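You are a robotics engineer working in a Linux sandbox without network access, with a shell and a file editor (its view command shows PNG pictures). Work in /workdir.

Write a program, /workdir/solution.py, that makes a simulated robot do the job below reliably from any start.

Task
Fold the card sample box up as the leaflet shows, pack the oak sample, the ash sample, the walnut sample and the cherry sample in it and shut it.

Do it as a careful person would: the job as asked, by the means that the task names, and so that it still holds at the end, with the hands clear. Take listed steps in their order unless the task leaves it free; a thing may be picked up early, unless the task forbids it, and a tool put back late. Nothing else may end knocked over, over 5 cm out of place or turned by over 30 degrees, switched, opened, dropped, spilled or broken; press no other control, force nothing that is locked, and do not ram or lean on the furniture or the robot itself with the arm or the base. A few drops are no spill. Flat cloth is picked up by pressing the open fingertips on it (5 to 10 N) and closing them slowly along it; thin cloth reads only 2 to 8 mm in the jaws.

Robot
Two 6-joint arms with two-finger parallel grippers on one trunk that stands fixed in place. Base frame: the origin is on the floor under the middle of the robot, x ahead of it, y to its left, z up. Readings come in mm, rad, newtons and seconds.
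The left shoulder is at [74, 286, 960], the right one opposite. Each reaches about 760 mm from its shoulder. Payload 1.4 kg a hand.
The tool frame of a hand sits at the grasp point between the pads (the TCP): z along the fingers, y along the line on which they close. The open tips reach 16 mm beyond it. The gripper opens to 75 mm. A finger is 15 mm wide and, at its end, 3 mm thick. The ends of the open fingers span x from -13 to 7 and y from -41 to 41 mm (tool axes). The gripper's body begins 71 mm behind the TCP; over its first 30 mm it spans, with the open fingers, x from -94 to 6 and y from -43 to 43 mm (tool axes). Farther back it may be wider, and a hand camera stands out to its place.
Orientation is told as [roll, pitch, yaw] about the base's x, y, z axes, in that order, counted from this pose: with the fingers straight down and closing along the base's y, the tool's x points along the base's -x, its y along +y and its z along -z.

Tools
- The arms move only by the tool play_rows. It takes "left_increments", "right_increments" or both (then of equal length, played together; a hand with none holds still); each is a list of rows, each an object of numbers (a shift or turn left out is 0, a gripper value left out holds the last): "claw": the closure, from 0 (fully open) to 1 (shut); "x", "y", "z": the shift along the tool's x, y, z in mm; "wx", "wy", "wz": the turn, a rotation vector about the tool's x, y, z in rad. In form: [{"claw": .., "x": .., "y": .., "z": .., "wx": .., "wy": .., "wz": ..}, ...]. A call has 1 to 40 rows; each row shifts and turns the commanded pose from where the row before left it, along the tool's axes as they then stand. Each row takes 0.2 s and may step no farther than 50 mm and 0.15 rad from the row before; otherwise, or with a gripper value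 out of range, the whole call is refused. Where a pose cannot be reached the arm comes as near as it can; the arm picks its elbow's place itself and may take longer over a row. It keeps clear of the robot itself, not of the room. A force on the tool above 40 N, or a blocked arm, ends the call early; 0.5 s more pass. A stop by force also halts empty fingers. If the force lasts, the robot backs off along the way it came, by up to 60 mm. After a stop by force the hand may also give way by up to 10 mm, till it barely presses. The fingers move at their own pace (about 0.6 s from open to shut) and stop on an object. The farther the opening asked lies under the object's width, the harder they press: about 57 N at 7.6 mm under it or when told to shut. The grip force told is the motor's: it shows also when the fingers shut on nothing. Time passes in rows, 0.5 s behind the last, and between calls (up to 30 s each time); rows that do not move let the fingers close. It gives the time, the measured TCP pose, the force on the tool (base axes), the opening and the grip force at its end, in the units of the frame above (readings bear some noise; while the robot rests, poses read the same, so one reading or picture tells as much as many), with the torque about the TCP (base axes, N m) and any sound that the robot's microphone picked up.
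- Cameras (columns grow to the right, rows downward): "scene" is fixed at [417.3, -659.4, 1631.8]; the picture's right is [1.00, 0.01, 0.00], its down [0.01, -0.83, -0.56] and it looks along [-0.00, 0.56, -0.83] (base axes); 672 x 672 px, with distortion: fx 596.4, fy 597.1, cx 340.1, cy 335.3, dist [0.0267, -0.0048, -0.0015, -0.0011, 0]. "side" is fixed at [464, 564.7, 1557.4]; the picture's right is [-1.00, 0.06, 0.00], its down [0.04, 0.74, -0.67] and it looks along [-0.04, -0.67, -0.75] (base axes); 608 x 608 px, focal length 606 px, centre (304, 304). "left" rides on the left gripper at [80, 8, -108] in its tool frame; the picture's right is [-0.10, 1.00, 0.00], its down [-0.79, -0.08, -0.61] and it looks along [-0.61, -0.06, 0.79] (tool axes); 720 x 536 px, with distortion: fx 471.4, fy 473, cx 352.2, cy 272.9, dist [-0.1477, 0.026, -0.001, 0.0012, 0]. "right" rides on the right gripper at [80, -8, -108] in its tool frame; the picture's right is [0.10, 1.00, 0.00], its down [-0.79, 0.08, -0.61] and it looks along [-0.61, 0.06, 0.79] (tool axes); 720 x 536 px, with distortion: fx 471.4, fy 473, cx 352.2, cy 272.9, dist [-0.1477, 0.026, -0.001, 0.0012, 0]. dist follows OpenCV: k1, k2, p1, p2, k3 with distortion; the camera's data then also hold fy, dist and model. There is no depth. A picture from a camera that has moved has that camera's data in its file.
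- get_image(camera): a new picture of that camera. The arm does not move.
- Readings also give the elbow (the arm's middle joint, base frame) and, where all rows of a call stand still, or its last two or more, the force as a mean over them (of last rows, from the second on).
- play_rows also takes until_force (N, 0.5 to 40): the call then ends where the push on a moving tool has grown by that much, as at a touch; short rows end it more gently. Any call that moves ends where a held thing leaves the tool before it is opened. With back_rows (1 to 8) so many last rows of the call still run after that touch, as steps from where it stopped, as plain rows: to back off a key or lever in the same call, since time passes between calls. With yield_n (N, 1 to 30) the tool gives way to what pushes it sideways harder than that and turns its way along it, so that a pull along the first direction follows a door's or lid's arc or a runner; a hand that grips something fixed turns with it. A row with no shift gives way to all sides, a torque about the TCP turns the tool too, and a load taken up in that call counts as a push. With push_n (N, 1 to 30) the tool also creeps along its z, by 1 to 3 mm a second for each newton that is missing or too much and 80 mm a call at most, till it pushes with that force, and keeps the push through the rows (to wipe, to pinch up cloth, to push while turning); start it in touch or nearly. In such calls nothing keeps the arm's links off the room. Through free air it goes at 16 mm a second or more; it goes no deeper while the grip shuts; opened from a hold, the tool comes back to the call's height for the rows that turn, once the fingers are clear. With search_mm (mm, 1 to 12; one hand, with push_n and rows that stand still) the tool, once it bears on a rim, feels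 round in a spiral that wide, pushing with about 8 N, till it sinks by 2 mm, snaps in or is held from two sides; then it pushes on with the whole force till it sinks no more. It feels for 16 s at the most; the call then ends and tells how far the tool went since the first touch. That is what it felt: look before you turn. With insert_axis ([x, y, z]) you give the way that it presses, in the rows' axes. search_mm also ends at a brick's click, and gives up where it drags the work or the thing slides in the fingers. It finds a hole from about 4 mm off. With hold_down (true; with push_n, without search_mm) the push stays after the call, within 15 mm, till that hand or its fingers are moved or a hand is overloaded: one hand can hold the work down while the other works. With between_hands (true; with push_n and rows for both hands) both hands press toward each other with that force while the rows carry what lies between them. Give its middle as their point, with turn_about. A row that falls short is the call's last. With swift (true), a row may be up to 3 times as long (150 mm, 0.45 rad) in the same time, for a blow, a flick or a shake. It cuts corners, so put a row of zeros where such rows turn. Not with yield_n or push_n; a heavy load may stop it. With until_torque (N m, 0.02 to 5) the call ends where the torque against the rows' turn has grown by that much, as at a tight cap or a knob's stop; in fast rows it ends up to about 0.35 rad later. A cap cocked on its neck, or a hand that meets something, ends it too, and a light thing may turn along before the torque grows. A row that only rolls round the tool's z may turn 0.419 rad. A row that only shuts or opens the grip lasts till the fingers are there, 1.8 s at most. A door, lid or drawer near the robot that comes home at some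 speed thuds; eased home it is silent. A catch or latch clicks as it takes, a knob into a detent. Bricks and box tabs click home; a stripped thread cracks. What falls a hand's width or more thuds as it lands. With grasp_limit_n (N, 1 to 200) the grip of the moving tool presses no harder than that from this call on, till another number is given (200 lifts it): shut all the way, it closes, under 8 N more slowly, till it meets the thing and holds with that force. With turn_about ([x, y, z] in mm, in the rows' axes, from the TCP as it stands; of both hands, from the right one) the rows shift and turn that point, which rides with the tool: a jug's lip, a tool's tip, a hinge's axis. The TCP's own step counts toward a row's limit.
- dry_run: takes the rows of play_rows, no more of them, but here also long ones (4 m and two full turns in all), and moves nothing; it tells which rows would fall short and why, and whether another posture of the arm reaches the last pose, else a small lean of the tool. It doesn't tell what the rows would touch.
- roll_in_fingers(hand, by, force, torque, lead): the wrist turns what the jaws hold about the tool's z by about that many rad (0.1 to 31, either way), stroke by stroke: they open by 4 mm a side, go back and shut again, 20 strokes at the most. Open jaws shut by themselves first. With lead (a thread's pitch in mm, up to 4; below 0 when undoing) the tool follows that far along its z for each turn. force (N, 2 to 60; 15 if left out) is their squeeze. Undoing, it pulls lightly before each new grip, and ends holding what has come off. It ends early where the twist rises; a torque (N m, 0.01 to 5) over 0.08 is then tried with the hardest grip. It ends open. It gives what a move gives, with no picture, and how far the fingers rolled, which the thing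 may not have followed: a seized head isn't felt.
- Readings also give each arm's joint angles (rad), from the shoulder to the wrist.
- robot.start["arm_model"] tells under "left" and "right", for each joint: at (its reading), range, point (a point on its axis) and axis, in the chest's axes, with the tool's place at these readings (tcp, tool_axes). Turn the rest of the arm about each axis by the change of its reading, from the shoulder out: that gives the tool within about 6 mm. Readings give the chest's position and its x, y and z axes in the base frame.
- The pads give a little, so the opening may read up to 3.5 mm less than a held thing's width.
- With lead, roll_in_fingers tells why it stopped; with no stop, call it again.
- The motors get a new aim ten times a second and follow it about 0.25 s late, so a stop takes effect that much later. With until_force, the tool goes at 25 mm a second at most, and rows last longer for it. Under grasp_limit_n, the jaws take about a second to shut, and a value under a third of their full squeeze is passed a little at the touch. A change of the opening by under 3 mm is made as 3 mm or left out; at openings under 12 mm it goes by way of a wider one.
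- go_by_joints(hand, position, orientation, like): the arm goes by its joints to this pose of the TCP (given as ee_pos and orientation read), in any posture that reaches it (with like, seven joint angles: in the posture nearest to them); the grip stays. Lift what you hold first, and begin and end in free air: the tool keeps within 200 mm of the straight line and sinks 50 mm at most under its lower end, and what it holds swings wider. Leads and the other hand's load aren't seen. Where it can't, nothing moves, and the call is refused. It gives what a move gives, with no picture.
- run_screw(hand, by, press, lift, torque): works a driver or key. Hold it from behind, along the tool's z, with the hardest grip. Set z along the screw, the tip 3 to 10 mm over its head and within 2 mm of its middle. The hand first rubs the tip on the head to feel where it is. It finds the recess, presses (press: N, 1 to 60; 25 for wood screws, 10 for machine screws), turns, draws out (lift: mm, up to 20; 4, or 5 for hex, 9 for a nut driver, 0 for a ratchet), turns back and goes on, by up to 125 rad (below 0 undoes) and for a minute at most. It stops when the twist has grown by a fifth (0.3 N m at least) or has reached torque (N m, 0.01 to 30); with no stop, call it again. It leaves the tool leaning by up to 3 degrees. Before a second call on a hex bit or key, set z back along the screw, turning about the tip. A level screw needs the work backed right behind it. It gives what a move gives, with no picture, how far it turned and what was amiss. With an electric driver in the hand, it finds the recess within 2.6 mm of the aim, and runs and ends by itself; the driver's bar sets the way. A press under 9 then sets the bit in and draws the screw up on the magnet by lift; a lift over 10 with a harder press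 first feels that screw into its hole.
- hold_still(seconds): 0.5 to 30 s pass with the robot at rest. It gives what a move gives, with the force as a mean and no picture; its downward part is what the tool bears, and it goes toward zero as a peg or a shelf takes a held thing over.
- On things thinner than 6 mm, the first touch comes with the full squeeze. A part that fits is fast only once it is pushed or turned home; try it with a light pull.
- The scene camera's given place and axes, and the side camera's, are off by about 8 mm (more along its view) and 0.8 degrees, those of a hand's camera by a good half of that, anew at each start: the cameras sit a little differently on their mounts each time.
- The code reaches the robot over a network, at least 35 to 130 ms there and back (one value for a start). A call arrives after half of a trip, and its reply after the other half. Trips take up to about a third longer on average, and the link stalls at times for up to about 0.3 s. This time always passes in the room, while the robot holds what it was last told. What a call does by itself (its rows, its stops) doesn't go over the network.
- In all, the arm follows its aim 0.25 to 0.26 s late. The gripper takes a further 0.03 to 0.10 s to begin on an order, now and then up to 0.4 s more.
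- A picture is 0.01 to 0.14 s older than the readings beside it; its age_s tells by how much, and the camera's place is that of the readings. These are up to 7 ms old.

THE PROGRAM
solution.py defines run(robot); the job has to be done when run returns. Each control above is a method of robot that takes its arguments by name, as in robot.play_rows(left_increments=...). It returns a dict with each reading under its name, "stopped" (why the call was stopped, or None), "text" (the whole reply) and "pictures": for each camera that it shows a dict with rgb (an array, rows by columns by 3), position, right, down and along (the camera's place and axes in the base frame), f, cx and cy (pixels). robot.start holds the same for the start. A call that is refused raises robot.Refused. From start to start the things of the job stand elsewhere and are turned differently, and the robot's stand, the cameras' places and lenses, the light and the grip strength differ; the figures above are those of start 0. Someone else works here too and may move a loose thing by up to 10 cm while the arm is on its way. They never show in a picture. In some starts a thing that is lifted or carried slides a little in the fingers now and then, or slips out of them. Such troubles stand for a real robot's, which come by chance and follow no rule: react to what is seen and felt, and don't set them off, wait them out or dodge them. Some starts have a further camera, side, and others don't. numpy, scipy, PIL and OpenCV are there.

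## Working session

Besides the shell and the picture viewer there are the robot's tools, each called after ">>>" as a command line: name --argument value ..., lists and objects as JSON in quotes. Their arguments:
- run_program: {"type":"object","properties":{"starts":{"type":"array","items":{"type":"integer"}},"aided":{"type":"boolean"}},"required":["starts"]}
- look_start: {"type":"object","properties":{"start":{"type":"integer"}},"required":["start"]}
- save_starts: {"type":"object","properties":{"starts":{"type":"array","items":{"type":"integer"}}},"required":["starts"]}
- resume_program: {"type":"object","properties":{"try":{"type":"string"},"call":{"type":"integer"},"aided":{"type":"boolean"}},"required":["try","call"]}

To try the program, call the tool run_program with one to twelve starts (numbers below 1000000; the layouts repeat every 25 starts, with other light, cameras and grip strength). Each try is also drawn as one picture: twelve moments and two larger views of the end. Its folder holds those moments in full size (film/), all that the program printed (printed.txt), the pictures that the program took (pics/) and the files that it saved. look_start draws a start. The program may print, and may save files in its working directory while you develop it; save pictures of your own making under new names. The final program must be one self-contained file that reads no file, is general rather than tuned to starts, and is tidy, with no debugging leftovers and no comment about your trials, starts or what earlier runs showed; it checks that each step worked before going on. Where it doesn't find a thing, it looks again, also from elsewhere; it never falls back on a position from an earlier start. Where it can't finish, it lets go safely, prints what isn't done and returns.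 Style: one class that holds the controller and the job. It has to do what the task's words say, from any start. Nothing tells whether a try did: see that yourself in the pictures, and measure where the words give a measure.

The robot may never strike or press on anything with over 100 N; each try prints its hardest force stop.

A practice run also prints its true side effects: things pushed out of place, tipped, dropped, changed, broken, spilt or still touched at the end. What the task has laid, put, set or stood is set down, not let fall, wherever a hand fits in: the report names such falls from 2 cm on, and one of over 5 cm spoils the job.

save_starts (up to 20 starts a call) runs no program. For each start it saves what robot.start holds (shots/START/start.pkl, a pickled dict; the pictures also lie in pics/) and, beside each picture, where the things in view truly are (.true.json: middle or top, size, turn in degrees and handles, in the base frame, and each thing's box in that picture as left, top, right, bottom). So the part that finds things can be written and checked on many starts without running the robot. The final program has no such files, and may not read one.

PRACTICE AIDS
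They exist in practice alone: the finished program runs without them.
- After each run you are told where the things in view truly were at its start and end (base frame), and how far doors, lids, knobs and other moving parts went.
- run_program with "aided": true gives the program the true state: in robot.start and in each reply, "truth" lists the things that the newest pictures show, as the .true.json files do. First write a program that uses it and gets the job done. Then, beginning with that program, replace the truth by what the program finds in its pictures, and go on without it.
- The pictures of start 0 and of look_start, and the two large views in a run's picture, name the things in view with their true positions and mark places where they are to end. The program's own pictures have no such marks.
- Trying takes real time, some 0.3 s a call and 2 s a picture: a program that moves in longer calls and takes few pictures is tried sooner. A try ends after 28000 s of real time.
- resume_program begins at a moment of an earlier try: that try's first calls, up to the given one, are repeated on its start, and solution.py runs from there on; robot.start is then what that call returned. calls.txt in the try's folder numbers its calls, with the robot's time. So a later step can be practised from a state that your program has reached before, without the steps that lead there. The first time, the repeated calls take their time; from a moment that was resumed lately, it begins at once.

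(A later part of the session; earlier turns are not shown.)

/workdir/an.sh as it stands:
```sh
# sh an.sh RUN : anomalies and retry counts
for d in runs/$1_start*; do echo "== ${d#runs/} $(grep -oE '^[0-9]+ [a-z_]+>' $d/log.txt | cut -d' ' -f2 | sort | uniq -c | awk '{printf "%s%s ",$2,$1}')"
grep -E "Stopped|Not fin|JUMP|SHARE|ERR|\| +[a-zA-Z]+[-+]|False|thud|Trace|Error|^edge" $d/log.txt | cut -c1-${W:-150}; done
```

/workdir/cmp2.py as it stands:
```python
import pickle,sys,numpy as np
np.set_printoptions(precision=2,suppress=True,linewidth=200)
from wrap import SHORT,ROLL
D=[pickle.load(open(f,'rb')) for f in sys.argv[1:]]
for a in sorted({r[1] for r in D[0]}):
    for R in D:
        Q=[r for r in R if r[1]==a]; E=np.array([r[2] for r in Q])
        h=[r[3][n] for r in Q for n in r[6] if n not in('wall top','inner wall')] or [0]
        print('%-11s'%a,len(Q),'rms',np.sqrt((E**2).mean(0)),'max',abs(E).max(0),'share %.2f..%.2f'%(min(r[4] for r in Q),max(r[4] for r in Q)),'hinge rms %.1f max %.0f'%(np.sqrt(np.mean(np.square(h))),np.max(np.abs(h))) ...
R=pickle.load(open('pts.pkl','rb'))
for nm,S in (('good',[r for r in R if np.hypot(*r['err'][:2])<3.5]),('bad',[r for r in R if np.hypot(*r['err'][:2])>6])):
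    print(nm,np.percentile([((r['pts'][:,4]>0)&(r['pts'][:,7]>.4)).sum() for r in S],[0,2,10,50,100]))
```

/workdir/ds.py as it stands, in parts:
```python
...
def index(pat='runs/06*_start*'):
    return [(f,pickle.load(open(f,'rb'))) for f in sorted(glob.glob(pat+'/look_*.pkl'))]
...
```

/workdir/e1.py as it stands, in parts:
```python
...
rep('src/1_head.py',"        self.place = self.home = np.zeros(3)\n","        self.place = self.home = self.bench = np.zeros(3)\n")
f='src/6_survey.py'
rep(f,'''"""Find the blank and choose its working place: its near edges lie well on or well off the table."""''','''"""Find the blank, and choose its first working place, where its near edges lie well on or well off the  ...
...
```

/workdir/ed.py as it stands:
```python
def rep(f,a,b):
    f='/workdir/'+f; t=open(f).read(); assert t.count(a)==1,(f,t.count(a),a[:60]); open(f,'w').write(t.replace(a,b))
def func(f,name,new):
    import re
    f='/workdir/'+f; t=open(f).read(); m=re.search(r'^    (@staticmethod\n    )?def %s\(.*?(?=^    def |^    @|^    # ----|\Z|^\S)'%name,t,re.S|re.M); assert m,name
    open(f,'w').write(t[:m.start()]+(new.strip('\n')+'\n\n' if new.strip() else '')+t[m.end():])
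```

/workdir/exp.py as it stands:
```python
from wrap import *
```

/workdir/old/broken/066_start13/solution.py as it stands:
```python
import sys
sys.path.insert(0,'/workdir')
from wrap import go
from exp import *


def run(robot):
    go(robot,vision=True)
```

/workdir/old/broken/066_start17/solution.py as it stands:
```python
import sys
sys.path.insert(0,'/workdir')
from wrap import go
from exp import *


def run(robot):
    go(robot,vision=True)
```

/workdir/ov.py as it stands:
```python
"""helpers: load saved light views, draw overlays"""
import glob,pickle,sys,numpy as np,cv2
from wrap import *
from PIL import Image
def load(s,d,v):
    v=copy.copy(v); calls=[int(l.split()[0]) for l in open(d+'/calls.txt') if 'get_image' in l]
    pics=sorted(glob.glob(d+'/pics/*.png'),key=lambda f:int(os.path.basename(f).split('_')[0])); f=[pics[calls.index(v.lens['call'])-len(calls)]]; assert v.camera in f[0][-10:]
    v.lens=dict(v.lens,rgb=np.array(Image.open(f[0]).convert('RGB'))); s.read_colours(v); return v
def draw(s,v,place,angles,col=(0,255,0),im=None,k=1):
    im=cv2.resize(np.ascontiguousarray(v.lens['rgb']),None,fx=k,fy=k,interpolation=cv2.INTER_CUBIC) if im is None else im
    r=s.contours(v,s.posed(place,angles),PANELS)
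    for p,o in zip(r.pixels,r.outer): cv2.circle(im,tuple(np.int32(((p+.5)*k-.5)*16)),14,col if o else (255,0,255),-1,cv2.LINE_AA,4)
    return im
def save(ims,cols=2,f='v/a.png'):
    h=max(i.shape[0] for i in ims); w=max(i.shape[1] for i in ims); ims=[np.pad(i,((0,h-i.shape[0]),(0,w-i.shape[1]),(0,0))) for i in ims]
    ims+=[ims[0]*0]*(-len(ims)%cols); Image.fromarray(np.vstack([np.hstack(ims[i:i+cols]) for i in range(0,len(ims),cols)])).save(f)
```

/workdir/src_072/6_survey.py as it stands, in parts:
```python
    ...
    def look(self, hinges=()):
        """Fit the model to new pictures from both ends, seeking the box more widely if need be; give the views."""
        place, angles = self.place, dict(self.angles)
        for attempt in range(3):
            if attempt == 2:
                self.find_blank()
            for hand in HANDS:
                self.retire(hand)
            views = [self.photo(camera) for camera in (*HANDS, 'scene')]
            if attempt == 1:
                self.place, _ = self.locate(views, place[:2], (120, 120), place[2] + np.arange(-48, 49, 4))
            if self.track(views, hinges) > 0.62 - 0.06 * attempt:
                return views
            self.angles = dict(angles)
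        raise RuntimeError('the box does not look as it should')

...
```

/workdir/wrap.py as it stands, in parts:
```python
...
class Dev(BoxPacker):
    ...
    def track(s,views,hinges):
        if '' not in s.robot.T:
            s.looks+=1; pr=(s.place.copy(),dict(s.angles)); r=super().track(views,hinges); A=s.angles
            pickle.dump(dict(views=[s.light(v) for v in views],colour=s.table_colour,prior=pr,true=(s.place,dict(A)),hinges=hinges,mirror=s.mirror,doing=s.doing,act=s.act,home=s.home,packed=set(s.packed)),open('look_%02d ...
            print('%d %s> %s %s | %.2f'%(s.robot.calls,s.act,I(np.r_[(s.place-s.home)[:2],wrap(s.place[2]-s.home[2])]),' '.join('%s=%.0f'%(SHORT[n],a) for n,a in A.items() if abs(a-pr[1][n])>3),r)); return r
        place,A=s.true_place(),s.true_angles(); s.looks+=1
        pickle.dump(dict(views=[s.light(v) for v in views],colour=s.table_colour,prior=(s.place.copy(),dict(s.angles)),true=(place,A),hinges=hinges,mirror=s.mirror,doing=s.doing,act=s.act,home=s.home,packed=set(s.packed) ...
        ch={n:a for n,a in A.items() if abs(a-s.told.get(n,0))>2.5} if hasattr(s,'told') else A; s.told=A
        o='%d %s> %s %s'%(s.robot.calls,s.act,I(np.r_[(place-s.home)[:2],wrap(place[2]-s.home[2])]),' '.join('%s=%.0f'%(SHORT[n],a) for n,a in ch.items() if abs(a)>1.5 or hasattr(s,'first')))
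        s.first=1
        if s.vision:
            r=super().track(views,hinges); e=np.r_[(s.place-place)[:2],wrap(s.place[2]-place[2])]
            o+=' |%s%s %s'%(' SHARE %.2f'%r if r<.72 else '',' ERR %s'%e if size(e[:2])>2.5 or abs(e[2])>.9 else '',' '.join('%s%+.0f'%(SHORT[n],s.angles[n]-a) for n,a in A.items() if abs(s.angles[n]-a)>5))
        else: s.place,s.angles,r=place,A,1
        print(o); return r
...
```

```bash
cd /workdir && python3 cmp2.py cmp_old.pkl cmp_new.pkl; ls runs/073_start200/pics/*.png | xargs -n1 basename | sort -n | sed -n 25,75p | tr '\n' ' '; cat src/7_samples.py
```

```text
break_back  15 rms [1.  1.2 0.3] max [1.8 2.3 0.6] share 0.67..0.81 hinge rms 3.8 max 9
break_back  15 rms [1.1 0.9 0.3] max [1.8 2.  0.6] share 0.84..0.94 hinge rms 3.7 max 6
fold_ear    69 rms [0.7 0.5 0.2] max [2.2 1.5 0.4] share 0.84..0.95 hinge rms 1.5 max 4
fold_ear    69 rms [0.7 0.5 0.2] max [2.1 1.5 0.4] share 0.90..0.98 hinge rms 1.5 max 4
fold_flap   15 rms [0.7 1.6 0.3] max [1.9 2.9 0.7] share 0.75..0.83 hinge rms 1.8 max 4
fold_flap   15 rms [0.8 1.1 0.3] max [2.3 2.8 0.7] share 0.85..0.93 hinge rms 1.7 max 4
fold_side   32 rms [0.6 0.5 0.2] max [1.4 1.3 0.3] share 0.85..0.94 hinge rms 0.7 max 1
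fold_side   32 rms [0.6 0.5 0.2] max [1.4 1.2 0.3] share 0.90..0.98 hinge rms 0.7 max 1
fold_wing   35 rms [0.9 0.9 0.3] max [2.1 2.  0.7] share 0.76..0.85 hinge rms 0.5 max 1
fold_wing   35 rms [1.  1.  0.3] max [2.4 2.3 0.7] share 0.89..0.96 hinge rms 0.5 max 1
lock_front  15 rms [1.5 0.9 0.3] max [2.4 1.7 0.6] share 0.82..0.91 hinge rms 4.1 max 12
lock_front  15 rms [1.8 1.1 0.4] max [2.7 2.7 0.7] share 0.93..0.97 hinge rms 1.1 max 2
pinch       118 rms [0.8 0.9 0.2] max [2.4 2.  0.6] share 0.76..0.95 hinge rms 1.2 max 10
pinch       118 rms [0.8 1.  0.2] max [2.7 2.6 0.6] share 0.91..0.97 hinge rms 0.7 max 2
raise_back  16 rms [1.  1.  0.3] max [1.5 2.3 0.7] share 0.62..0.78 hinge rms 4.8 max 10
raise_back  16 rms [1.  0.8 0.3] max [1.7 1.9 0.7] share 0.85..0.94 hinge rms 4.6 max 10
raise_front 20 rms [0.8 0.6 0.4] max [1.3 1.3 0.6] share 0.81..0.93 hinge rms 1.4 max 2
raise_front 20 rms [0.8 0.6 0.4] max [1.5 1.3 0.7] share 0.92..0.97 hinge rms 1.4 max 2
right_side  32 rms [0.7 0.9 0.2] max [1.6 1.4 0.4] share 0.85..0.92 hinge rms 0.9 max 1
right_side  32 rms [0.7 0.9 0.2] max [1.7 1.4 0.4] share 0.90..0.96 hinge rms 0.9 max 1
shut        15 rms [1.2 1.1 0.2] max [2.1 2.1 0.5] share 0.65..0.80 hinge rms 2.8 max 5
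shut        15 rms [1.4 1.  0.3] max [2.2 2.1 0.5] share 0.90..0.95 hinge rms 1.8 max 3
slide       44 rms [0.5 0.6 0.2] max [1.3 1.6 0.5] share 0.78..0.96 hinge rms 0.0 max 0
slide       44 rms [0.5 0.6 0.2] max [1.3 1.7 0.5] share 0.91..0.98 hinge rms 0.0 max 0
transfer    77 rms [1.1 1.1 0.3] max [1.9 2.6 0.7] share 0.59..0.80 hinge rms 0.0 max 0
transfer    77 rms [1.1 1.3 0.3] max [2.2 3.2 0.7] share 0.81..0.95 hinge rms 0.0 max 0
good [271.  331.3 378.  554.  765. ]
bad [157.  173.  206.5 337.5 456. ]
057_scene.png 058_side.png 059_left.png 060_right.png 063_right.png 065_right.png 087_scene.png 088_side.png 089_left.png 090_right.png 092_right.png 095_right.png 120_scene.png 121_side.png 122_left.png 123_right.png 125_left.png 127_left.png 146_scene.png 147_side.png 148_left.png 149_right.png 151_left.png 153_left.png 173_scene.png 174_side.png 175_left.png 176_right.png 208_left.png 209_right.png 210_scene.png 213_scene.png 214_side.png 216_right.png 218_right.png 220_right.png 223_right.png 225_right.png 227_right.png 230_right.png 232_right.png 234_right.png 238_left.png 240_left.png 242_left.png 244_left.png 247_left.png 249_left.png 251_left.png 253_left.png 256_left.png 
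    # ------------------------------------------------------------------ handling the samples

    @staticmethod
    def grasp(place, turn, lean, height=0, gap=None, back=0):
        """The jaws around a sample, the camera side `turn` from its label, the fingers leaning away from that."""
        side = heading(place[2] + turn)
        point = np.r_[place[:2], TABLE + 3.5 + 6 * sin(lean) + height]
        along = -UP * cos(lean) - side * sin(lean)
        return Way(tool_pose(point - back * along, along, side), gap)

    def choose_grasp(self, hand, place, turns, leans):
        to_shoulder = self.arms[hand].points[0] - np.r_[place[:2], TABLE]
        for lean in leans:
            for turn in sorted(turns, key=lambda turn: -heading(place[2] + turn) @ to_shoulder):
                if self.reaches(hand, self.grasp(place, turn, lean), 2):
                    return turn, lean
        return None

    def hover(self, hand, wood, turns, leans):
        """Come down over a sample, following it until it lies where it is expected; give the grasp, if one reaches."""
        for _ in range(5):
            grasp = self.choose_grasp(hand, self.samples[wood], turns, leans)
            if grasp is None:
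                break
            self.travel(hand, self.grasp(self.samples[wood], *grasp, 28, 75, 55))
            if self.still_there(hand, wood, (20, 15)):
                self.move({hand: self.grasp(self.samples[wood], *grasp, 28, 75)})
                if self.still_there(hand, wood, (7, 8)):
                    return grasp
        return None

    def still_there(self, hand, wood, tolerance):
        """Look for a sample with this hand; tell whether it lies within (mm, degrees) of where it was."""
        expected = self.samples[wood]
        score, place = self.spot(self.photo(hand), wood, expected[:2], True)
        if score < 0.71:
            self.find_samples([wood])
            return False
        self.samples[wood] = place
        return size(place[:2] - expected[:2]) < tolerance[0] and abs(wrap(place[2] - expected[2])) < tolerance[1]

    def transfer(self, hand, wood, grasp, goal, floor=0):
        """Take a sample and set it down with the camera side as `goal` says."""
        place, (turn, lean) = self.samples[wood], grasp
        width, goal = SAMPLE[0 if turn % 180 else 1], goal - (0, 0, turn)

        def grips():
            return abs(self.read_gap(hand) - width) < 6

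        self.servo({hand: self.grasp(place, *grasp, 28, 75)}, settle=2)
        self.servo({hand: self.grasp(place, *grasp, 0, 75)}, step=14, limit=6)
        self.move({hand: [self.grasp(place, *grasp, 0, 0)] * 6}, grasp_limit_n=200)
        self.way_back[hand] = self.grasp(place, *grasp)
        if grips():
            self.move({hand: self.grasp(place, *grasp, 35)}, step=12)
        if grips():
            self.travel(hand, self.grasp(goal, *grasp, floor + 28))
            self.servo({hand: self.grasp(goal, *grasp, floor + 24)})
        if not grips():
            raise RuntimeError(f'the {wood} sample is not in the jaws')
        self.servo({hand: self.grasp(goal, *grasp, floor)}, step=8, settle=1)
        gap = width + (6 if floor else 16)
        del self.way_back[hand]
        self.move({hand: [self.grasp(goal, *grasp, floor, gap)] * 3 + [self.grasp(goal, *grasp, 75, gap)]})
        self.samples[wood] = np.r_[goal[:2], wrap(goal[2])]

    def room_at(self, point, places):
        """How far a point is from the ground that the box covers on its way through these places."""
        hull = cv2.convexHull(np.float32(np.concatenate([self.corners(place)[:, :2] for place in places])))
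        return -cv2.pointPolygonTest(hull, tuple(map(float, point[:2])), True)

    def sweep(self):
        return [self.toward_home(part) for part in (0, 0.5, 1)] + [self.bench]

    def set_aside(self, hand, wood):
        """Move a sample to a free spot near this hand's shoulder, clear of the box and of its working place."""
        grasp = self.hover(hand, wood, (0, 90, 180, 270), range(6, 43, 6))
        if grasp is None:
            raise RuntimeError(f'the {wood} sample is out of reach')
        shoulder, sweep, leans = self.arms[hand].points[0], self.sweep(), (grasp[1], SLOTS[hand == self.rear][1])
        others = np.array([place[:2] for other, place in self.samples.items() if other != wood])
        middle = np.array([420, 1.3 * shoulder[1]])
        spots = self.grid(middle, (90, 120), 15)[..., :2].reshape(-1, 2)
        for spot in sorted(spots, key=lambda spot: size(spot - middle)):
            goal = np.r_[spot, np.degrees(np.arctan2(*(shoulder[:2] - spot)[::-1]))]
            if (spot[0] > self.table_edge + 55 and size(others - spot).min() > 100 and self.room_at(spot, sweep) > 75
                    and all(self.reaches(hand, self.grasp(goal, 0, lean), 2) for lean in leans)):
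                self.transfer(hand, wood, grasp, goal)
                return
        raise RuntimeError(f'there is no free spot for the {wood} sample')

    def hand_for(self, wood):
        """Each hand sees to the two samples on its own side."""
        return 'left' if sorted(self.samples, key=lambda other: self.samples[other][1]).index(wood) > 1 else 'right'

    def make_room(self, wood):
        hand = self.hand_for(wood)

        def clear():
            place = self.samples[wood]
            return self.room_at(place, self.sweep()) > 45 and self.room_at(place, [self.home, self.bench]) > 65

        def check():
            self.find_samples([wood])

        self.step(f'moving the {wood} sample out of the way', clear, lambda _: self.set_aside(hand, wood), check)

    def pack(self, hand, wood, u):
        """Set a sample on the floor of the box, its long side across, in this hand's half."""
        (v, lean), other = SLOTS[hand == self.rear], self.front if hand == self.rear else self.rear

        def slot():
            return np.r_[carry(self.box_frame(), (u, v, 0))[:2], self.place[2] + 90 * self.mirror]

        def put_in(_):
            self.travel(other, self.lookout(other, *LOOKOUTS[0]))
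            grasp = self.hover(hand, wood, (0, 180), [lean])
            if grasp is None:
                self.set_aside(hand, wood)
            else:
                self.transfer(hand, wood, grasp, slot(), CARD)

        def check():
            if self.label_area(self.look()[HANDS.index(other)], u, v) > 0.3:
                self.packed.add(wood)
            else:
                self.find_samples([wood])

        self.step(f'packing the {wood} sample', lambda: wood in self.packed, put_in, check, tries=6)
```

```bash
cd /workdir && python3 - <<'E'
from ed import *
rep('src/6_survey.py','> 0.62 - 0.06 * attempt','> 0.73 - 0.04 * attempt')
import cv2,numpy as np
d='runs/073_start200/pics/'; r=[]
for k in ['057_scene','063_right','065_right','087_scene','092_right','095_right']:
    im=cv2.imread(d+k+'.png')
    if 'scene' in k: im=im[250:550,200:600]
    im=cv2.resize(im,(480,360)); cv2.putText(im,k,(5,20),0,.6,(0,0,255),2); r.append(im)
cv2.imwrite('v/a.png',np.vstack([np.hstack(r[:3]),np.hstack(r[3:])]))
E
sed -n 60,98p runs/073_start200/calls.txt | tr '\n' ';'; grep -n "self.fit(" src/*.py | cut -c1-140
```

```text
60 113.9 s play_rows;61 114.7 s go_by_joints;62 115.5 s go_by_joints;63 116.5 s play_rows;64 119.2 s play_rows;65 120.0 s play_rows;66 120.8 s play_rows;67 121.6 s play_rows;68 122.4 s go_by_joints;69 123.2 s go_by_joints;70 125.3 s play_rows;71 126.5 s play_rows;72 128.7 s play_rows;73 128.8 s get_image;74 128.9 s get_image;75 129.1 s get_image;76 129.2 s get_image;77 135.3 s play_rows;78 135.4 s get_image;79 136.9 s play_rows;80 137.1 s get_image;81 137.9 s play_rows;82 138.8 s play_rows;83 139.6 s play_rows;84 140.8 s play_rows;85 141.8 s play_rows;86 142.6 s play_rows;87 143.4 s play_rows;88 144.2 s play_rows;89 146.1 s play_rows;90 147.3 s play_rows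;91 150.5 s play_rows;92 151.3 s play_rows;93 152.1 s play_rows;94 152.9 s play_rows;95 153.7 s play_rows;96 154.7 s play_rows;97 155.5 s play_rows;98 156.3 s play_rows;src/3b_track.py:49:        self.fit(views, (24, 16, 10, 6, 4, 3), (15, 15, 4), camera_spread, (), set(PANELS) - set(swung))
src/3b_track.py:60:        self.fit(views, (8, 5, 3, 2), (3, 3, 1), camera_spread, loose)
src/4_calib.py:9:        share, doubt = self.fit([view], (30, 20, 12, 8, 5, 3, 2, 2), [1e-3] * 3, lambda _: [12] * 3 + [0.04] * 3)
src/6_survey.py:65:                self.fit([view], (8, 5, 3, 2), (10, 10, 5), lambda _: [1e-3] * 3 + [1e-6] * 3)
```

View /workdir/v/a.png

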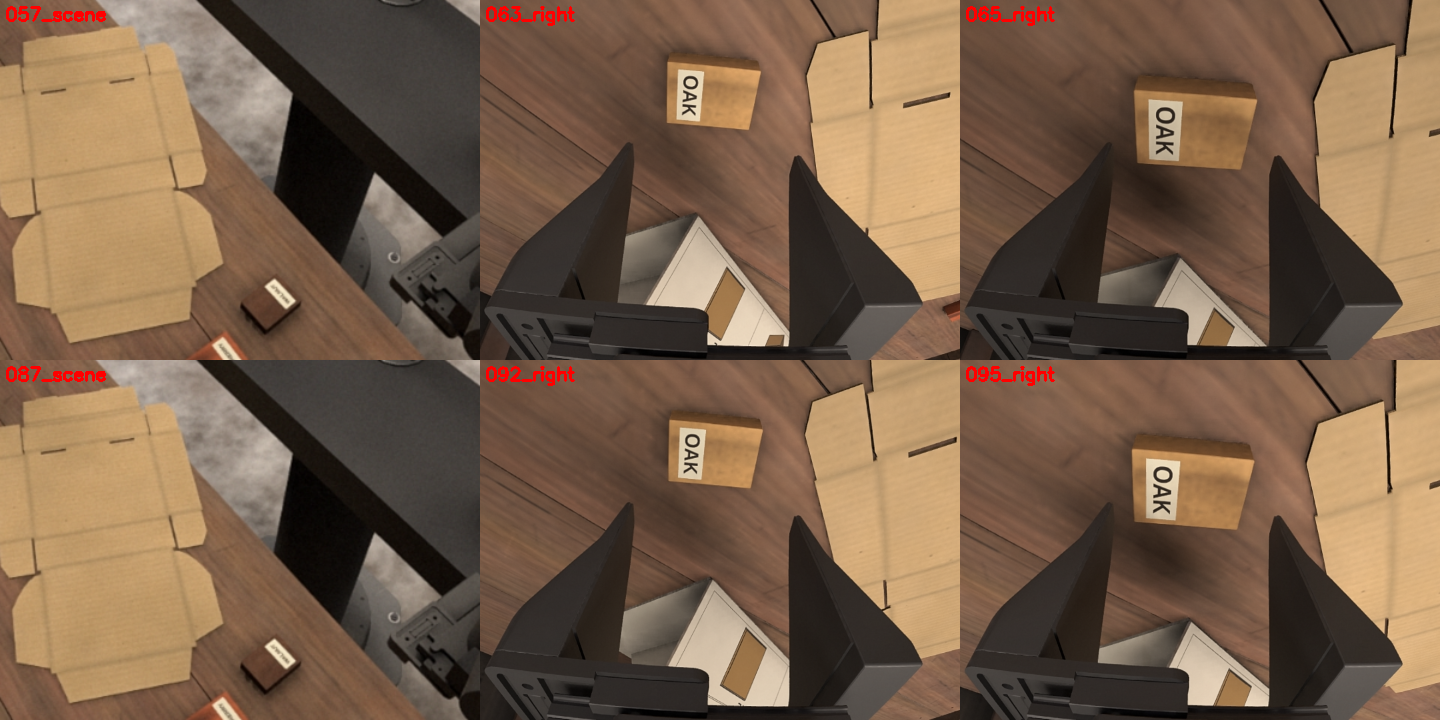

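```bash
cd /workdir && grep -n "0.73 - 0.04" src/6_survey.py && sed -i "s/if r<.72 else/if r<.84 else/" wrap.py && sh mk.sh 'vision=True' && awk 'length>120' final.py | wc -l && diff final_072.py final.py
```

```text
52:            if self.track(views, hinges) > 0.73 - 0.04 * attempt:
ok
0
653,654c653,655
<         rays = unit(np.r_[points + 4.5 * outward, points - outward] - eye)
<         outside, inside = self.first_hits(panels, eye, rays, np.tile(owners, 2))[0].reshape(2, -1) - size(points - eye)
---
>         rays = unit(np.concatenate([points + aside * outward for aside in (4.5, 1.5, -1)]) - eye)
>         beyond = self.first_hits(panels, eye, rays, np.tile(owners, 3))[0].reshape(3, -1) - size(points - eye)
>         outside, inside = beyond[:2].min(0), beyond[2]
791c792,803
<         return self.fit(views, (8, 5, 3, 2), (3, 3, 1), camera_spread, loose)[0]
---
>         self.fit(views, (8, 5, 3, 2), (3, 3, 1), camera_spread, loose)
>         return self.agreement(views)
> 
>     def agreement(self, views):
>         """The share of the model's outline that lies on an edge, leaving out what the robot may hide."""
>         panels, agreeing = self.posed(self.place, self.angles), []
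>         for view in views:
>             rim = self.contours(view, panels, PANELS)
>             offset, strength = self.find_edges(view, rim, 2)
>             on_card = view.card[tuple(np.int32(rim.pixels[:, ::-1] - 3 * rim.normals[:, ::-1]).T)] > 0.4
>             agreeing.extend(((strength > 0.3) & (abs(offset) < 1.5))[rim.outer & on_card])
>         return sum(agreeing) / max(len(agreeing), 150)
931c943
<             if self.track(views, hinges) > 0.62 - 0.06 * attempt:
---
>             if self.track(views, hinges) > 0.73 - 0.04 * attempt:
```

>>> run_program --starts '[216,233,243,229]' --aided true

```text
start 216: the program ran to its end; ended at 1911 s after 1180 calls; force stops 0; side effects: none; picture: runs/074_start216/film.png
truly, at the start (base frame, mm): card sample box middle [461.0, -120.0, 741.0], turned 138.0 degrees; oak sample middle [391.0, -466.0, 748.0], turned 53.0 degrees; card sample box inside top [460.0, -121.0, 743.0], turned 138.0 degrees; ash sample middle [557.0, -433.0, 748.0], turned -152.0 degrees; walnut sample middle [355.0, 116.0, 748.0], turned 178.0 degrees; cherry sample middle [472.0, 186.0, 748.0], turned -127.0 degrees; card sample box lid middle [329.0, -265.0, 741.0], turned to -0.0 degrees (shut 90.0, open 0.0); card sample box left lid wing middle [405.0, -338.0, 741.0], turned to 0.0 degrees (shut 90.0, open 0.0); card sample box lid flap middle [267.0, -332.0, 741.0], turned to 0.0 degrees (shut 90.0, open 0.0); card sample box back wall middle [393.0, -194.0, 741.0], turned to -0.0 degrees (shut 90.0, open 0.0); card sample box right lid wing middle [249.0, -196.0, 741.0], turned to 0.0 degrees (shut 90.0, open 0.0); card sample box left back ear middle [479.0, -272.0, 741.0], turned to 0.0 degrees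 (shut 90.0, open 0.0); card sample box right side middle [375.0, -42.0, 741.0], turned to 0.0 degrees (shut 90.0, open 0.0); card sample box right back ear middle [308.0, -116.0, 741.0], turned to 0.0 degrees (shut 90.0, open 0.0); card sample box right front ear middle [444.0, 34.0, 741.0], turned to -0.0 degrees (shut 90.0, open 0.0); card sample box left side middle [546.0, -198.0, 741.0], turned to 0.0 degrees (shut 90.0, open 0.0)
truly, at the end (base frame, mm): card sample box middle [390.0, 106.0, 741.0], turned 179.0 degrees; oak sample middle [425.0, 77.0, 751.0], turned 90.0 degrees; ash sample middle [349.0, 77.0, 751.0], turned -91.0 degrees; card sample box wall top middle [391.0, 180.0, 790.0], turned to 89.4 degrees (shut 90.0, open 0.0); card sample box front wall middle [391.0, 183.0, 766.0], turned to 89.4 degrees (shut 90.0, open 0.0); card sample box inner wall middle [391.0, 176.0, 766.0], turned to 89.8 degrees (shut 90.0, open 0.0); card sample box right front ear middle [329.0, 181.0, 766.0], turned to 89.6 degrees (shut 90.0, open 0.0); card sample box lid flap middle [391.0, 172.0, 763.0], turned to 84.6 degrees (shut 90.0, open 0.0); card sample box left front ear middle [454.0, 179.0, 766.0], turned to 89.6 degrees (shut 90.0, open 0.0); card sample box lid middle [390.0, 99.0, 786.0], turned to 95.1 degrees (shut 90.0, open 0.0); card sample box right side middle [298.0, 108.0, 766.0], turned to 89.7 degrees (shut 90.0, open 0.0); card sample box right lid wing middle [303.0, 103.0, 768.0], turned to 91.5 degrees (shut 90.0, open 0.0); card sample box back wall middle [389.0, 29.0, 766.0], turned to 87.6 degrees (shut 90.0, open 0.0); card sample box left lid wing middle [474.0, 100.0, 768.0], turned to 97.4 degrees (shut 90.0, open 0.0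); card sample box left side middle [482.0, 105.0, 766.0], turned to 89.7 degrees (shut 90.0, open 0.0); card sample box right back ear middle [324.0, 34.0, 766.0], turned to 89.5 degrees (shut 90.0, open 0.0)
truly, parts that move: card sample box lid turns from 90 (shut) to 0 (open) degrees: -0 at the start, -0.2 to 95.1 on the way, 95.1 at the end; card sample box left lid wing turns from 90 (shut) to 0 (open) degrees: 0 at the start, 0 to 172 on the way, 97.4 at the end; card sample box lid flap turns from 90 (shut) to 0 (open) degrees: 0 at the start, 0 to 115.8 on the way, 84.6 at the end; card sample box back wall turns from 90 (shut) to 0 (open) degrees: -0 at the start, -0.1 to 90.5 on the way, 87.6 at the end; card sample box right lid wing turns from 90 (shut) to 0 (open) degrees: 0 at the start, 0 to 164.2 on the way, 91.5 at the end; card sample box left back ear turns from 90 (shut) to 0 (open) degrees: 0 at the start, -18.9 to 153.7 on the way, 89.4 at the end; card sample box right side turns from 90 (shut) to 0 (open) degrees: 0 at the start, 0 to 143.9 on the way, 89.7 at the end; card sample box right back ear turns from 90 (shut) to 0 (open) degrees: 0 at the start, -20.7 to 157.9 on the way, 89.5 at the end
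shutting the box

start 233: the program ran to its end; ended at 1921 s after 1192 calls; force stops 0; side effects: none; picture: runs/074_start233/film.png
truly, at the start (base frame, mm): card sample box middle [514.0, 74.0, 741.0], turned 151.0 degrees; oak sample middle [516.0, -287.0, 748.0], turned -34.0 degrees; card sample box inside top [513.0, 72.0, 743.0], turned 151.0 degrees; ash sample middle [433.0, -335.0, 748.0], turned -87.0 degrees; walnut sample middle [417.0, 335.0, 748.0], turned -153.0 degrees; cherry sample middle [633.0, 371.0, 748.0], turned 82.0 degrees; card sample box right side middle [413.0, 129.0, 741.0], turned to 0.0 degrees (shut 90.0, open 0.0); card sample box right lid wing middle [326.0, -51.0, 741.0], turned to 0.0 degrees (shut 90.0, open 0.0); card sample box lid flap middle [376.0, -178.0, 741.0], turned to 0.0 degrees (shut 90.0, open 0.0); card sample box right front ear middle [462.0, 219.0, 741.0], turned to -0.0 degrees (shut 90.0, open 0.0); card sample box lid middle [420.0, -98.0, 741.0], turned to 0.0 degrees (shut 90.0, open 0.0); card sample box right back ear middle [365.0, 41.0, 741.0], turned to 0.0 degrees (shut 90.0, open 0.0); card sample box back wall middle [466.0, -15.0, 741.0], turned to -0.0 degrees (shut 90.0, open 0.0); card sample box front wall middle [562.0, 162.0, 741.0], turned to -0.0 degrees (shut 90.0, open 0.0); card sample box left lid wing middle [511.0, -152.0, 741.0], turned to 0.0 degrees (shut 90.0, open 0.0); card sample box wall top middle [576.0, 186.0, 741.0], turned to -0.0 degrees (shut 90.0, open 0.0)
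truly, at the end (base frame, mm): card sample box middle [393.0, 103.0, 741.0], turned 176.0 degrees; oak sample middle [428.0, 73.0, 751.0], turned -93.0 degrees; ash sample middle [351.0, 75.0, 751.0], turned -93.0 degrees; walnut sample middle [357.0, 133.0, 751.0], turned 86.0 degrees; cherry sample middle [434.0, 129.0, 751.0], turned 85.0 degrees; card sample box wall top middle [398.0, 177.0, 790.0], turned to 88.1 degrees (shut 90.0, open 0.0); card sample box front wall middle [399.0, 180.0, 766.0], turned to 89.4 degrees (shut 90.0, open 0.0); card sample box inner wall middle [398.0, 173.0, 766.0], turned to 91.1 degrees (shut 90.0, open 0.0); card sample box lid flap middle [398.0, 168.0, 763.0], turned to 84.6 degrees (shut 90.0, open 0.0); card sample box lid middle [392.0, 96.0, 786.0], turned to 95.1 degrees (shut 90.0, open 0.0); card sample box right side middle [302.0, 110.0, 766.0], turned to 89.7 degrees (shut 90.0, open 0.0); card sample box right lid wing middle [307.0, 105.0, 768.0], turned to 93.8 degrees (shut 90.0, open 0.0); card sample box back wall middle [387.0, 26.0, 766.0], turned to 87.6 degrees (shut 90.0, open 0.0); card sample box right back ear middle [323.0, 35.0, 766.0], turned to 89.5 degrees (shut 90.0, open 0.0); card sample box left side middle [484.0, 97.0, 766.0], turned to 89.7 degrees (shut 90.0, open 0.0)
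truly, parts that move: card sample box right side turns from 90 (shut) to 0 (open) degrees: 0 at the start, 0 to 147.9 on the way, 89.7 at the end; card sample box right lid wing turns from 90 (shut) to 0 (open) degrees: 0 at the start, 0 to 168.3 on the way, 93.8 at the end; card sample box lid flap turns from 90 (shut) to 0 (open) degrees: 0 at the start, 0 to 109.3 on the way, 84.6 at the end; card sample box right front ear turns from 90 (shut) to 0 (open) degrees: -0 at the start, -31.7 to 160.5 on the way, 89.6 at the end; card sample box lid turns from 90 (shut) to 0 (open) degrees: 0 at the start, -0.2 to 95.1 on the way, 95.1 at the end; card sample box right back ear turns from 90 (shut) to 0 (open) degrees: 0 at the start, -31.7 to 162.7 on the way, 89.5 at the end; card sample box back wall turns from 90 (shut) to 0 (open) degrees: -0 at the start, -0.3 to 90.5 on the way, 87.6 at the end; card sample box front wall turns from 90 (shut) to 0 (open) degrees: -0 at the start, -0.1 to 90.6 on the way, 89.4 at the end
shutting the box

start 243: the program ran to its end; ended at 1845 s after 1159 calls; force stops 0; side effects: none; picture: runs/074_start243/film.png
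truly, at the start (base frame, mm): card sample box middle [508.0, 30.0, 741.0], turned 168.0 degrees; oak sample middle [356.0, -604.0, 748.0], turned -120.0 degrees; card sample box inside top [508.0, 28.0, 743.0], turned 168.0 degrees; ash sample middle [402.0, -481.0, 748.0], turned 2.0 degrees; walnut sample middle [313.0, -42.0, 748.0], turned -169.0 degrees; cherry sample middle [676.0, 231.0, 748.0], turned 70.0 degrees; card sample box lid flap middle [448.0, -251.0, 741.0], turned to 0.0 degrees (shut 90.0, open 0.0); card sample box right lid wing middle [364.0, -143.0, 741.0], turned to 0.0 degrees (shut 90.0, open 0.0); card sample box lid middle [467.0, -162.0, 741.0], turned to 0.0 degrees (shut 90.0, open 0.0); card sample box left lid wing middle [570.0, -187.0, 741.0], turned to 0.0 degrees (shut 90.0, open 0.0); card sample box right back ear middle [374.0, -44.0, 741.0], turned to 0.0 degrees (shut 90.0, open 0.0); card sample box back wall middle [487.0, -69.0, 741.0], turned to -0.0 degrees (shut 90.0, open 0.0); card sample box right front ear middle [416.0, 154.0, 741.0], turned to -0.0 degrees (shut 90.0, open 0.0); card sample box inner wall middle [540.0, 182.0, 741.0], turned to 0.0 degrees (shut 90.0, open 0.0); card sample box left back ear middle [600.0, -92.0, 741.0], turned to 0.0 degrees (shut 90.0, open 0.0); card sample box wall top middle [535.0, 155.0, 741.0], turned to -0.0 degrees (shut 90.0, open 0.0)
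truly, at the end (base frame, mm): card sample box middle [394.0, 108.0, 741.0], turned 177.0 degrees; oak sample middle [429.0, 75.0, 751.0], turned -92.0 degrees; card sample box inside top [394.0, 107.0, 743.0], turned 177.0 degrees; ash sample middle [353.0, 79.0, 751.0], turned 88.0 degrees; walnut sample middle [358.0, 138.0, 751.0], turned -93.0 degrees; cherry sample middle [436.0, 133.0, 751.0], turned 85.0 degrees; card sample box wall top middle [399.0, 182.0, 790.0], turned to 87.5 degrees (shut 90.0, open 0.0); card sample box front wall middle [399.0, 185.0, 766.0], turned to 89.4 degrees (shut 90.0, open 0.0); card sample box inner wall middle [398.0, 178.0, 766.0], turned to 91.6 degrees (shut 90.0, open 0.0); card sample box lid flap middle [398.0, 173.0, 764.0], turned to 85.0 degrees (shut 90.0, open 0.0); card sample box lid middle [394.0, 101.0, 787.0], turned to 94.7 degrees (shut 90.0, open 0.0); card sample box right side middle [303.0, 114.0, 766.0], turned to 89.6 degrees (shut 90.0, open 0.0); card sample box right lid wing middle [309.0, 108.0, 768.0], turned to 94.0 degrees (shut 90.0, open 0.0); card sample box back wall middle [390.0, 31.0, 766.0], turned to 87.5 degrees (shut 90.0, open 0.0); card sample box left lid wing middle [479.0, 99.0, 768.0], turned to 95.1 degrees (shut 90.0, open 0.0); card sample box left side middle [486.0, 103.0, 766.0], turned to 89.6 degrees (shut 90.0, open 0.0)
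truly, parts that move: card sample box lid flap turns from 90 (shut) to 0 (open) degrees: 0 at the start, 0 to 112.7 on the way, 85 at the end; card sample box right lid wing turns from 90 (shut) to 0 (open) degrees: 0 at the start, 0 to 170.1 on the way, 94 at the end; card sample box lid turns from 90 (shut) to 0 (open) degrees: 0 at the start, -0.2 to 94.7 on the way, 94.7 at the end; card sample box left lid wing turns from 90 (shut) to 0 (open) degrees: 0 at the start, 0 to 170.8 on the way, 95.1 at the end; card sample box right back ear turns from 90 (shut) to 0 (open) degrees: 0 at the start, -38.1 to 157 on the way, 89.4 at the end; card sample box back wall turns from 90 (shut) to 0 (open) degrees: -0 at the start, -0.1 to 90.5 on the way, 87.5 at the end; card sample box right front ear turns from 90 (shut) to 0 (open) degrees: -0 at the start, -38.2 to 160.8 on the way, 89.6 at the end; card sample box inner wall turns from 90 (shut) to 0 (open) degrees: 0 at the start, 0 to 127.8 on the way, 91.6 at the end
shutting the box

start 229: the program ran to its end; ended at 2090 s after 1257 calls; force stops 0; side effects: none; picture: runs/074_start229/film.png
truly, at the start (base frame, mm): card sample box middle [487.0, 102.0, 741.0], turned 168.0 degrees; oak sample middle [598.0, -271.0, 748.0], turned 45.0 degrees; card sample box inside top [486.0, 100.0, 743.0], turned 168.0 degrees; ash sample middle [300.0, -210.0, 748.0], turned 28.0 degrees; walnut sample middle [392.0, 334.0, 748.0], turned 158.0 degrees; cherry sample middle [515.0, 566.0, 748.0], turned -171.0 degrees; card sample box right lid wing middle [342.0, -71.0, 741.0], turned to 0.0 degrees (shut 90.0, open 0.0); card sample box right back ear middle [353.0, 28.0, 741.0],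 turned to 0.0 degrees (shut 90.0, open 0.0); card sample box right front ear middle [395.0, 226.0, 741.0], turned to -0.0 degrees (shut 90.0, open 0.0); card sample box lid middle [445.0, -90.0, 741.0], turned to 0.0 degrees (shut 90.0, open 0.0); card sample box right side middle [373.0, 126.0, 741.0], turned to 0.0 degrees (shut 90.0, open 0.0); card sample box back wall middle [465.0, 3.0, 741.0], turned to -0.0 degrees (shut 90.0, open 0.0); card sample box lid flap middle [426.0, -179.0, 741.0], turned to 0.0 degrees (shut 90.0, open 0.0); card sample box front wall middle [508.0, 200.0, 741.0], turned to -0.0 degrees (shut 90.0, open 0.0); card sample box wall top middle [514.0, 227.0, 741.0], turned to -0.0 degrees (shut 90.0, open 0.0); card sample box inner wall middle [519.0, 253.0, 741.0], turned to 0.0 degrees (shut 90.0, open 0.0)
truly, at the end (base frame, mm): card sample box middle [397.0, 106.0, 741.0], turned 175.0 degrees; oak sample middle [432.0, 72.0, 751.0], turned 86.0 degrees; walnut sample middle [363.0, 137.0, 751.0], turned -95.0 degrees; cherry sample middle [435.0, 130.0, 751.0], turned 85.0 degrees; card sample box wall top middle [403.0, 180.0, 790.0], turned to 88.6 degrees (shut 90.0, open 0.0); card sample box front wall middle [403.0, 183.0, 766.0], turned to 89.4 degrees (shut 90.0, open 0.0); card sample box inner wall middle [403.0, 176.0, 766.0], turned to 90.6 degrees (shut 90.0, open 0.0); card sample box left front ear middle [465.0, 174.0, 766.0], turned to 89.6 degrees (shut 90.0, open 0.0); card sample box lid middle [396.0, 99.0, 786.0], turned to 95.0 degrees (shut 90.0, open 0.0); card sample box right side middle [305.0, 114.0, 766.0], turned to 89.7 degrees (shut 90.0, open 0.0); card sample box right lid wing middle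 [311.0, 109.0, 768.0], turned to 94.5 degrees (shut 90.0, open 0.0); card sample box back wall middle [390.0, 29.0, 766.0], turned to 87.6 degrees (shut 90.0, open 0.0); card sample box right back ear middle [326.0, 39.0, 766.0], turned to 89.6 degrees (shut 90.0, open 0.0); card sample box left side middle [488.0, 99.0, 766.0], turned to 89.7 degrees (shut 90.0, open 0.0)
truly, parts that move: card sample box right lid wing turns from 90 (shut) to 0 (open) degrees: 0 at the start, 0 to 169.1 on the way, 94.5 at the end; card sample box right back ear turns from 90 (shut) to 0 (open) degrees: 0 at the start, -8.5 to 161.7 on the way, 89.6 at the end; card sample box right front ear turns from 90 (shut) to 0 (open) degrees: -0 at the start, -8.5 to 162.8 on the way, 89.6 at the end; card sample box lid turns from 90 (shut) to 0 (open) degrees: 0 at the start, -0.2 to 95 on the way, 95 at the end; card sample box right side turns from 90 (shut) to 0 (open) degrees: 0 at the start, 0 to 138.7 on the way, 89.7 at the end; card sample box back wall turns from 90 (shut) to 0 (open) degrees: -0 at the start, -0.1 to 90.6 on the way, 87.6 at the end; card sample box lid flap turns from 90 (shut) to 0 (open) degrees: 0 at the start, 0 to 113 on the way, 84.7 at the end; card sample box front wall turns from 90 (shut) to 0 (open) degrees: -0 at the start, -1.1 to 92.1 on the way, 89.4 at the end
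shutting the box
```

```bash
cd /workdir && cp final.py solution.py && cp final.py final_075.py && W=130 sh an.sh 074 && tail -n 2 runs/074_start*/log.txt | grep -v '^$' | cut -c1-100
```

```text
== 074_start216 break_back>2 fold_ear>4 fold_flap>1 fold_side>2 fold_wing>2 lock_front>1 pinch>7 raise_back>2 raise_front>1 right_side>2 shut>1 slide>3 transfer>4 
edge 261 home [420,115,-93]
147 slide> [15,-20,-3]  | ERR [-3.2  0.7  0.2] 
169 slide> [6,-2,0]  | ERR [-2.9  0.3  0.3] 
256 pinch> [5,-2,0] ns=15 | ERR [-2.8  0.3  0.1] 
277 pinch> [4,-2,0] Nw=16 | ERR [-2.8 -0.8  0. ] 
297 slide> [4,-1,0]  | ERR [-2.5  0.3  0.1] 
320 pinch> [4,-1,0] fs=8 | fbe-34
361 fold_side> [2,3,2] fs=82 ffe=-5 fbe=-5 | fbe-23
401 fold_side> [5,4,-1] ns=81 nfe=-6 nbe=-6 | fbe-23
544 fold_ear> [3,2,0] ns=68 nfe=89 | ERR [-2.3 -1.  -0. ] 
564 pinch> [4,1,-1] iw=15 | ERR [-2.2 -1.5 -0.3] 
583 pinch> [6,-1,-2] iw=28 | ERR [-2.1 -1.6  0. ] 
634 right_side> [3,1,0] ns=81 | SHARE 0.84 ERR [-2.3 -1.3 -0.1] 
678 raise_front> [3,1,0] fw=50 iw=57 | SHARE 0.74 wt+15 iw-15
737 lock_front> [1,-2,0] fw=89 wt=90 iw=89 fs=89 ffe=90 ns=89 | wt-7 ffe-7
758 pinch> [2,-2,0] Fw=16 | ERR [-1.8 -2.1  0.1] 
862 fold_wing> [0,-7,1] Nw=92 | SHARE 0.84 
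927 break_back> [1,-8,2] bw=18 flap=50 | SHARE 0.76 bw-13 lid+19
960 break_back> [1,-9,2] bw=23 | SHARE 0.82 lid+6 flap-6
997 raise_back> [1,-9,2] bw=41 lid=5 fbe=85 | SHARE 0.71 bw-8 lid+12 flap-8 fbe-5 Fw+14 nbe-5
1000 raise_back> [1,-9,2]  | SHARE 0.72 bw-9 lid+14 nbe-5
1028 transfer> [1,-9,2]  | SHARE 0.75 bw-7 lid+10 nbe-5
1057 transfer> [1,-9,2]  | SHARE 0.77 ERR [-2.4  1.  -0.1] flap-5 nbe-5
1085 transfer> [1,-9,2]  | SHARE 0.79 flap-6 nbe-5
1115 transfer> [1,-9,2]  | SHARE 0.78 ERR [-2.6 -1.  -0.2] flap-6 nbe-5
1180 shut> [1,-8,2] bw=88 lid=95 flap=85 fbe=89 nbe=90 | SHARE 0.82 lid+5 flap-12 nbe-10
== 074_start229 break_back>1 fold_ear>6 fold_flap>1 fold_side>2 fold_wing>3 lock_front>1 pinch>8 raise_back>1 raise_front>1 right_side>2 shut>1 slide>4 transfer>4 
edge 261 home [420,115,-93]
   JUMP ash sample [300,-210,748] [340,-253,748] call 65 hover
   JUMP ash sample [340,-253,748] [359,-273,748] call 67 hover
  S 72 ash 0.61 err [-18,20,0] moved [41,-44] False
628 pinch> [11,-1,-3] iw=12 fs=75 | ERR [ 1.1 -2.5 -0.3] 
769 raise_front> [7,2,-1] fw=52 wt=4 iw=45 | wt+8 iw-7
826 lock_front> [5,0,-1] fw=89 wt=89 iw=90 fs=89 ns=89 | iw-12
845 pinch> [6,0,0] Fw=16 | ERR [ 0.9 -2.4 -0.5] 
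1083 raise_back> [7,-7,-2] bw=38 | ERR [ 1.2 -2.2  0. ] Fw+8
1112 transfer> [7,-7,-2]  | ERR [ 1.2 -2.2  0. ] Fw+6
1138 transfer> [7,-7,-2]  | Fw+10
1168 transfer> [7,-7,-2]  | ERR [ 1.4 -3.2 -0.1] Fw+8
1193 transfer> [7,-7,-2] nbe=85 | ERR [ 1.8 -2.6  0.1] Fw+8
1257 shut> [6,-8,-2] bw=88 lid=95 flap=85 nbe=90 | ERR [ 1.5 -3.1 -0.3] flap-19 fbe+5 Fw+9
== 074_start233 break_back>1 fold_ear>5 fold_flap>1 fold_side>2 fold_wing>3 lock_front>1 pinch>7 raise_back>1 raise_front>1 right_side>2 shut>1 slide>3 transfer>5 
edge 309 home [425,115,-93]
667 raise_front> [5,-1,-2] fw=48 iw=58 | wt+11 iw-11 fs+9
726 lock_front> [4,-3,-2] fw=89 wt=88 iw=91 fs=89 ns=89 nfe=90 | iw-6 ffe-8 nfe-7
944 break_back> [4,-9,-1] bw=18 flap=51 | bw-6 lid+7
981 raise_back> [4,-9,-1] bw=39 | SHARE 0.83 lid+5
1012 transfer> [4,-9,-1]  | lid+6
1045 transfer> [4,-9,-1]  | lid+6
1075 transfer> [4,-9,-1]  | SHARE 0.83 lid+6
1101 transfer> [4,-9,-1]  | lid+6
1128 transfer> [4,-9,-1]  | lid+6
1192 shut> [3,-11,-1] bw=88 lid=95 flap=85 fbe=90 | flap-14
== 074_start243 break_back>1 fold_ear>4 fold_flap>1 fold_side>2 fold_wing>2 lock_front>1 pinch>8 raise_back>1 raise_front>1 right_side>2 shut>1 slide>3 transfer>5 
edge 261 home [420,115,-93]
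661 raise_front> [4,1,-1] fw=49 iw=57 | wt+16 iw-18
720 lock_front> [4,0,-1] fw=89 wt=89 iw=90 fs=89 ns=89 | wt-8
907 break_back> [5,-5,0] bw=18 flap=49 fbe=84 | bw-5 lid+8
1159 shut> [5,-6,0] bw=88 lid=95 flap=85 fbe=89 nbe=89 | flap-17
==> runs/074_start216/log.txt <==
The box is folded, packed and shut.
calls 1180 real 2001 s cpu 134 s
==> runs/074_start229/log.txt <==
The box is folded, packed and shut.
calls 1257 real 2216 s cpu 134 s
==> runs/074_start233/log.txt <==
The box is folded, packed and shut.
calls 1192 real 1996 s cpu 132 s
==> runs/074_start243/log.txt <==
The box is folded, packed and shut.
calls 1159 real 1890 s cpu 130 s
```

```bash
cd /workdir && grep -nE "^(320|927|997) " runs/074_start216/log.txt | cut -c1-40; python3 - <<'E'
from ds import *
for f,L in index('runs/074_start216'):
    c=L['views'][-1].lens['call']
    if c in(320,927,997): print(f,c,L['colour'])
E
grep calib runs/074_start216/log.txt
```

```text
18:320 pinch> [4,-1,0] fs=8 | fbe-34
38:927 break_back> [1,-8,2] bw=18 flap=5
40:997 raise_back> [1,-9,2] bw=41 lid=5 
runs/074_start216/look_06.pkl 320 {'scene': array([-0. ,  0.5,  4.5], dtype=float32), 'side': array([-0.1,  0.5,  4.4], dtype=float32), 'left': array([-0. ,  0.5,  4.6], dtype=float32), 'right': array([-0. ,  0.4,  4.4], dtype=float32)}
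runs/074_start216/look_24.pkl 927 {'scene': array([-0. ,  0.5,  4.5], dtype=float32), 'side': array([-0.1,  0.5,  4.4], dtype=float32), 'left': array([-0. ,  0.5,  4.6], dtype=float32), 'right': array([-0. ,  0.4,  4.4], dtype=float32)}
runs/074_start216/look_26.pkl 997 {'scene': array([-0. ,  0.5,  4.5], dtype=float32), 'side': array([-0.1,  0.5,  4.4], dtype=float32), 'left': array([-0. ,  0.5,  4.6], dtype=float32), 'right': array([-0. ,  0.4,  4.4], dtype=float32)}
calib place err [ -0.4  -0.3 359.7] | l n4 res [0.4 0.3 0.3] cam [ 0.5 -2.3 -2.8] | r n4 res [4.  5.  1.3] cam [ 2.5 -3.4 -1.7]
calib place err [  0.9   0.4 360. ] | l n13 res [0.5 0.4 0.4] cam [-0.1 -1.9 -0.7] | r n13 res [1.5 0.9 0.6] cam [ 1.5 -2.8 -1.1]
```

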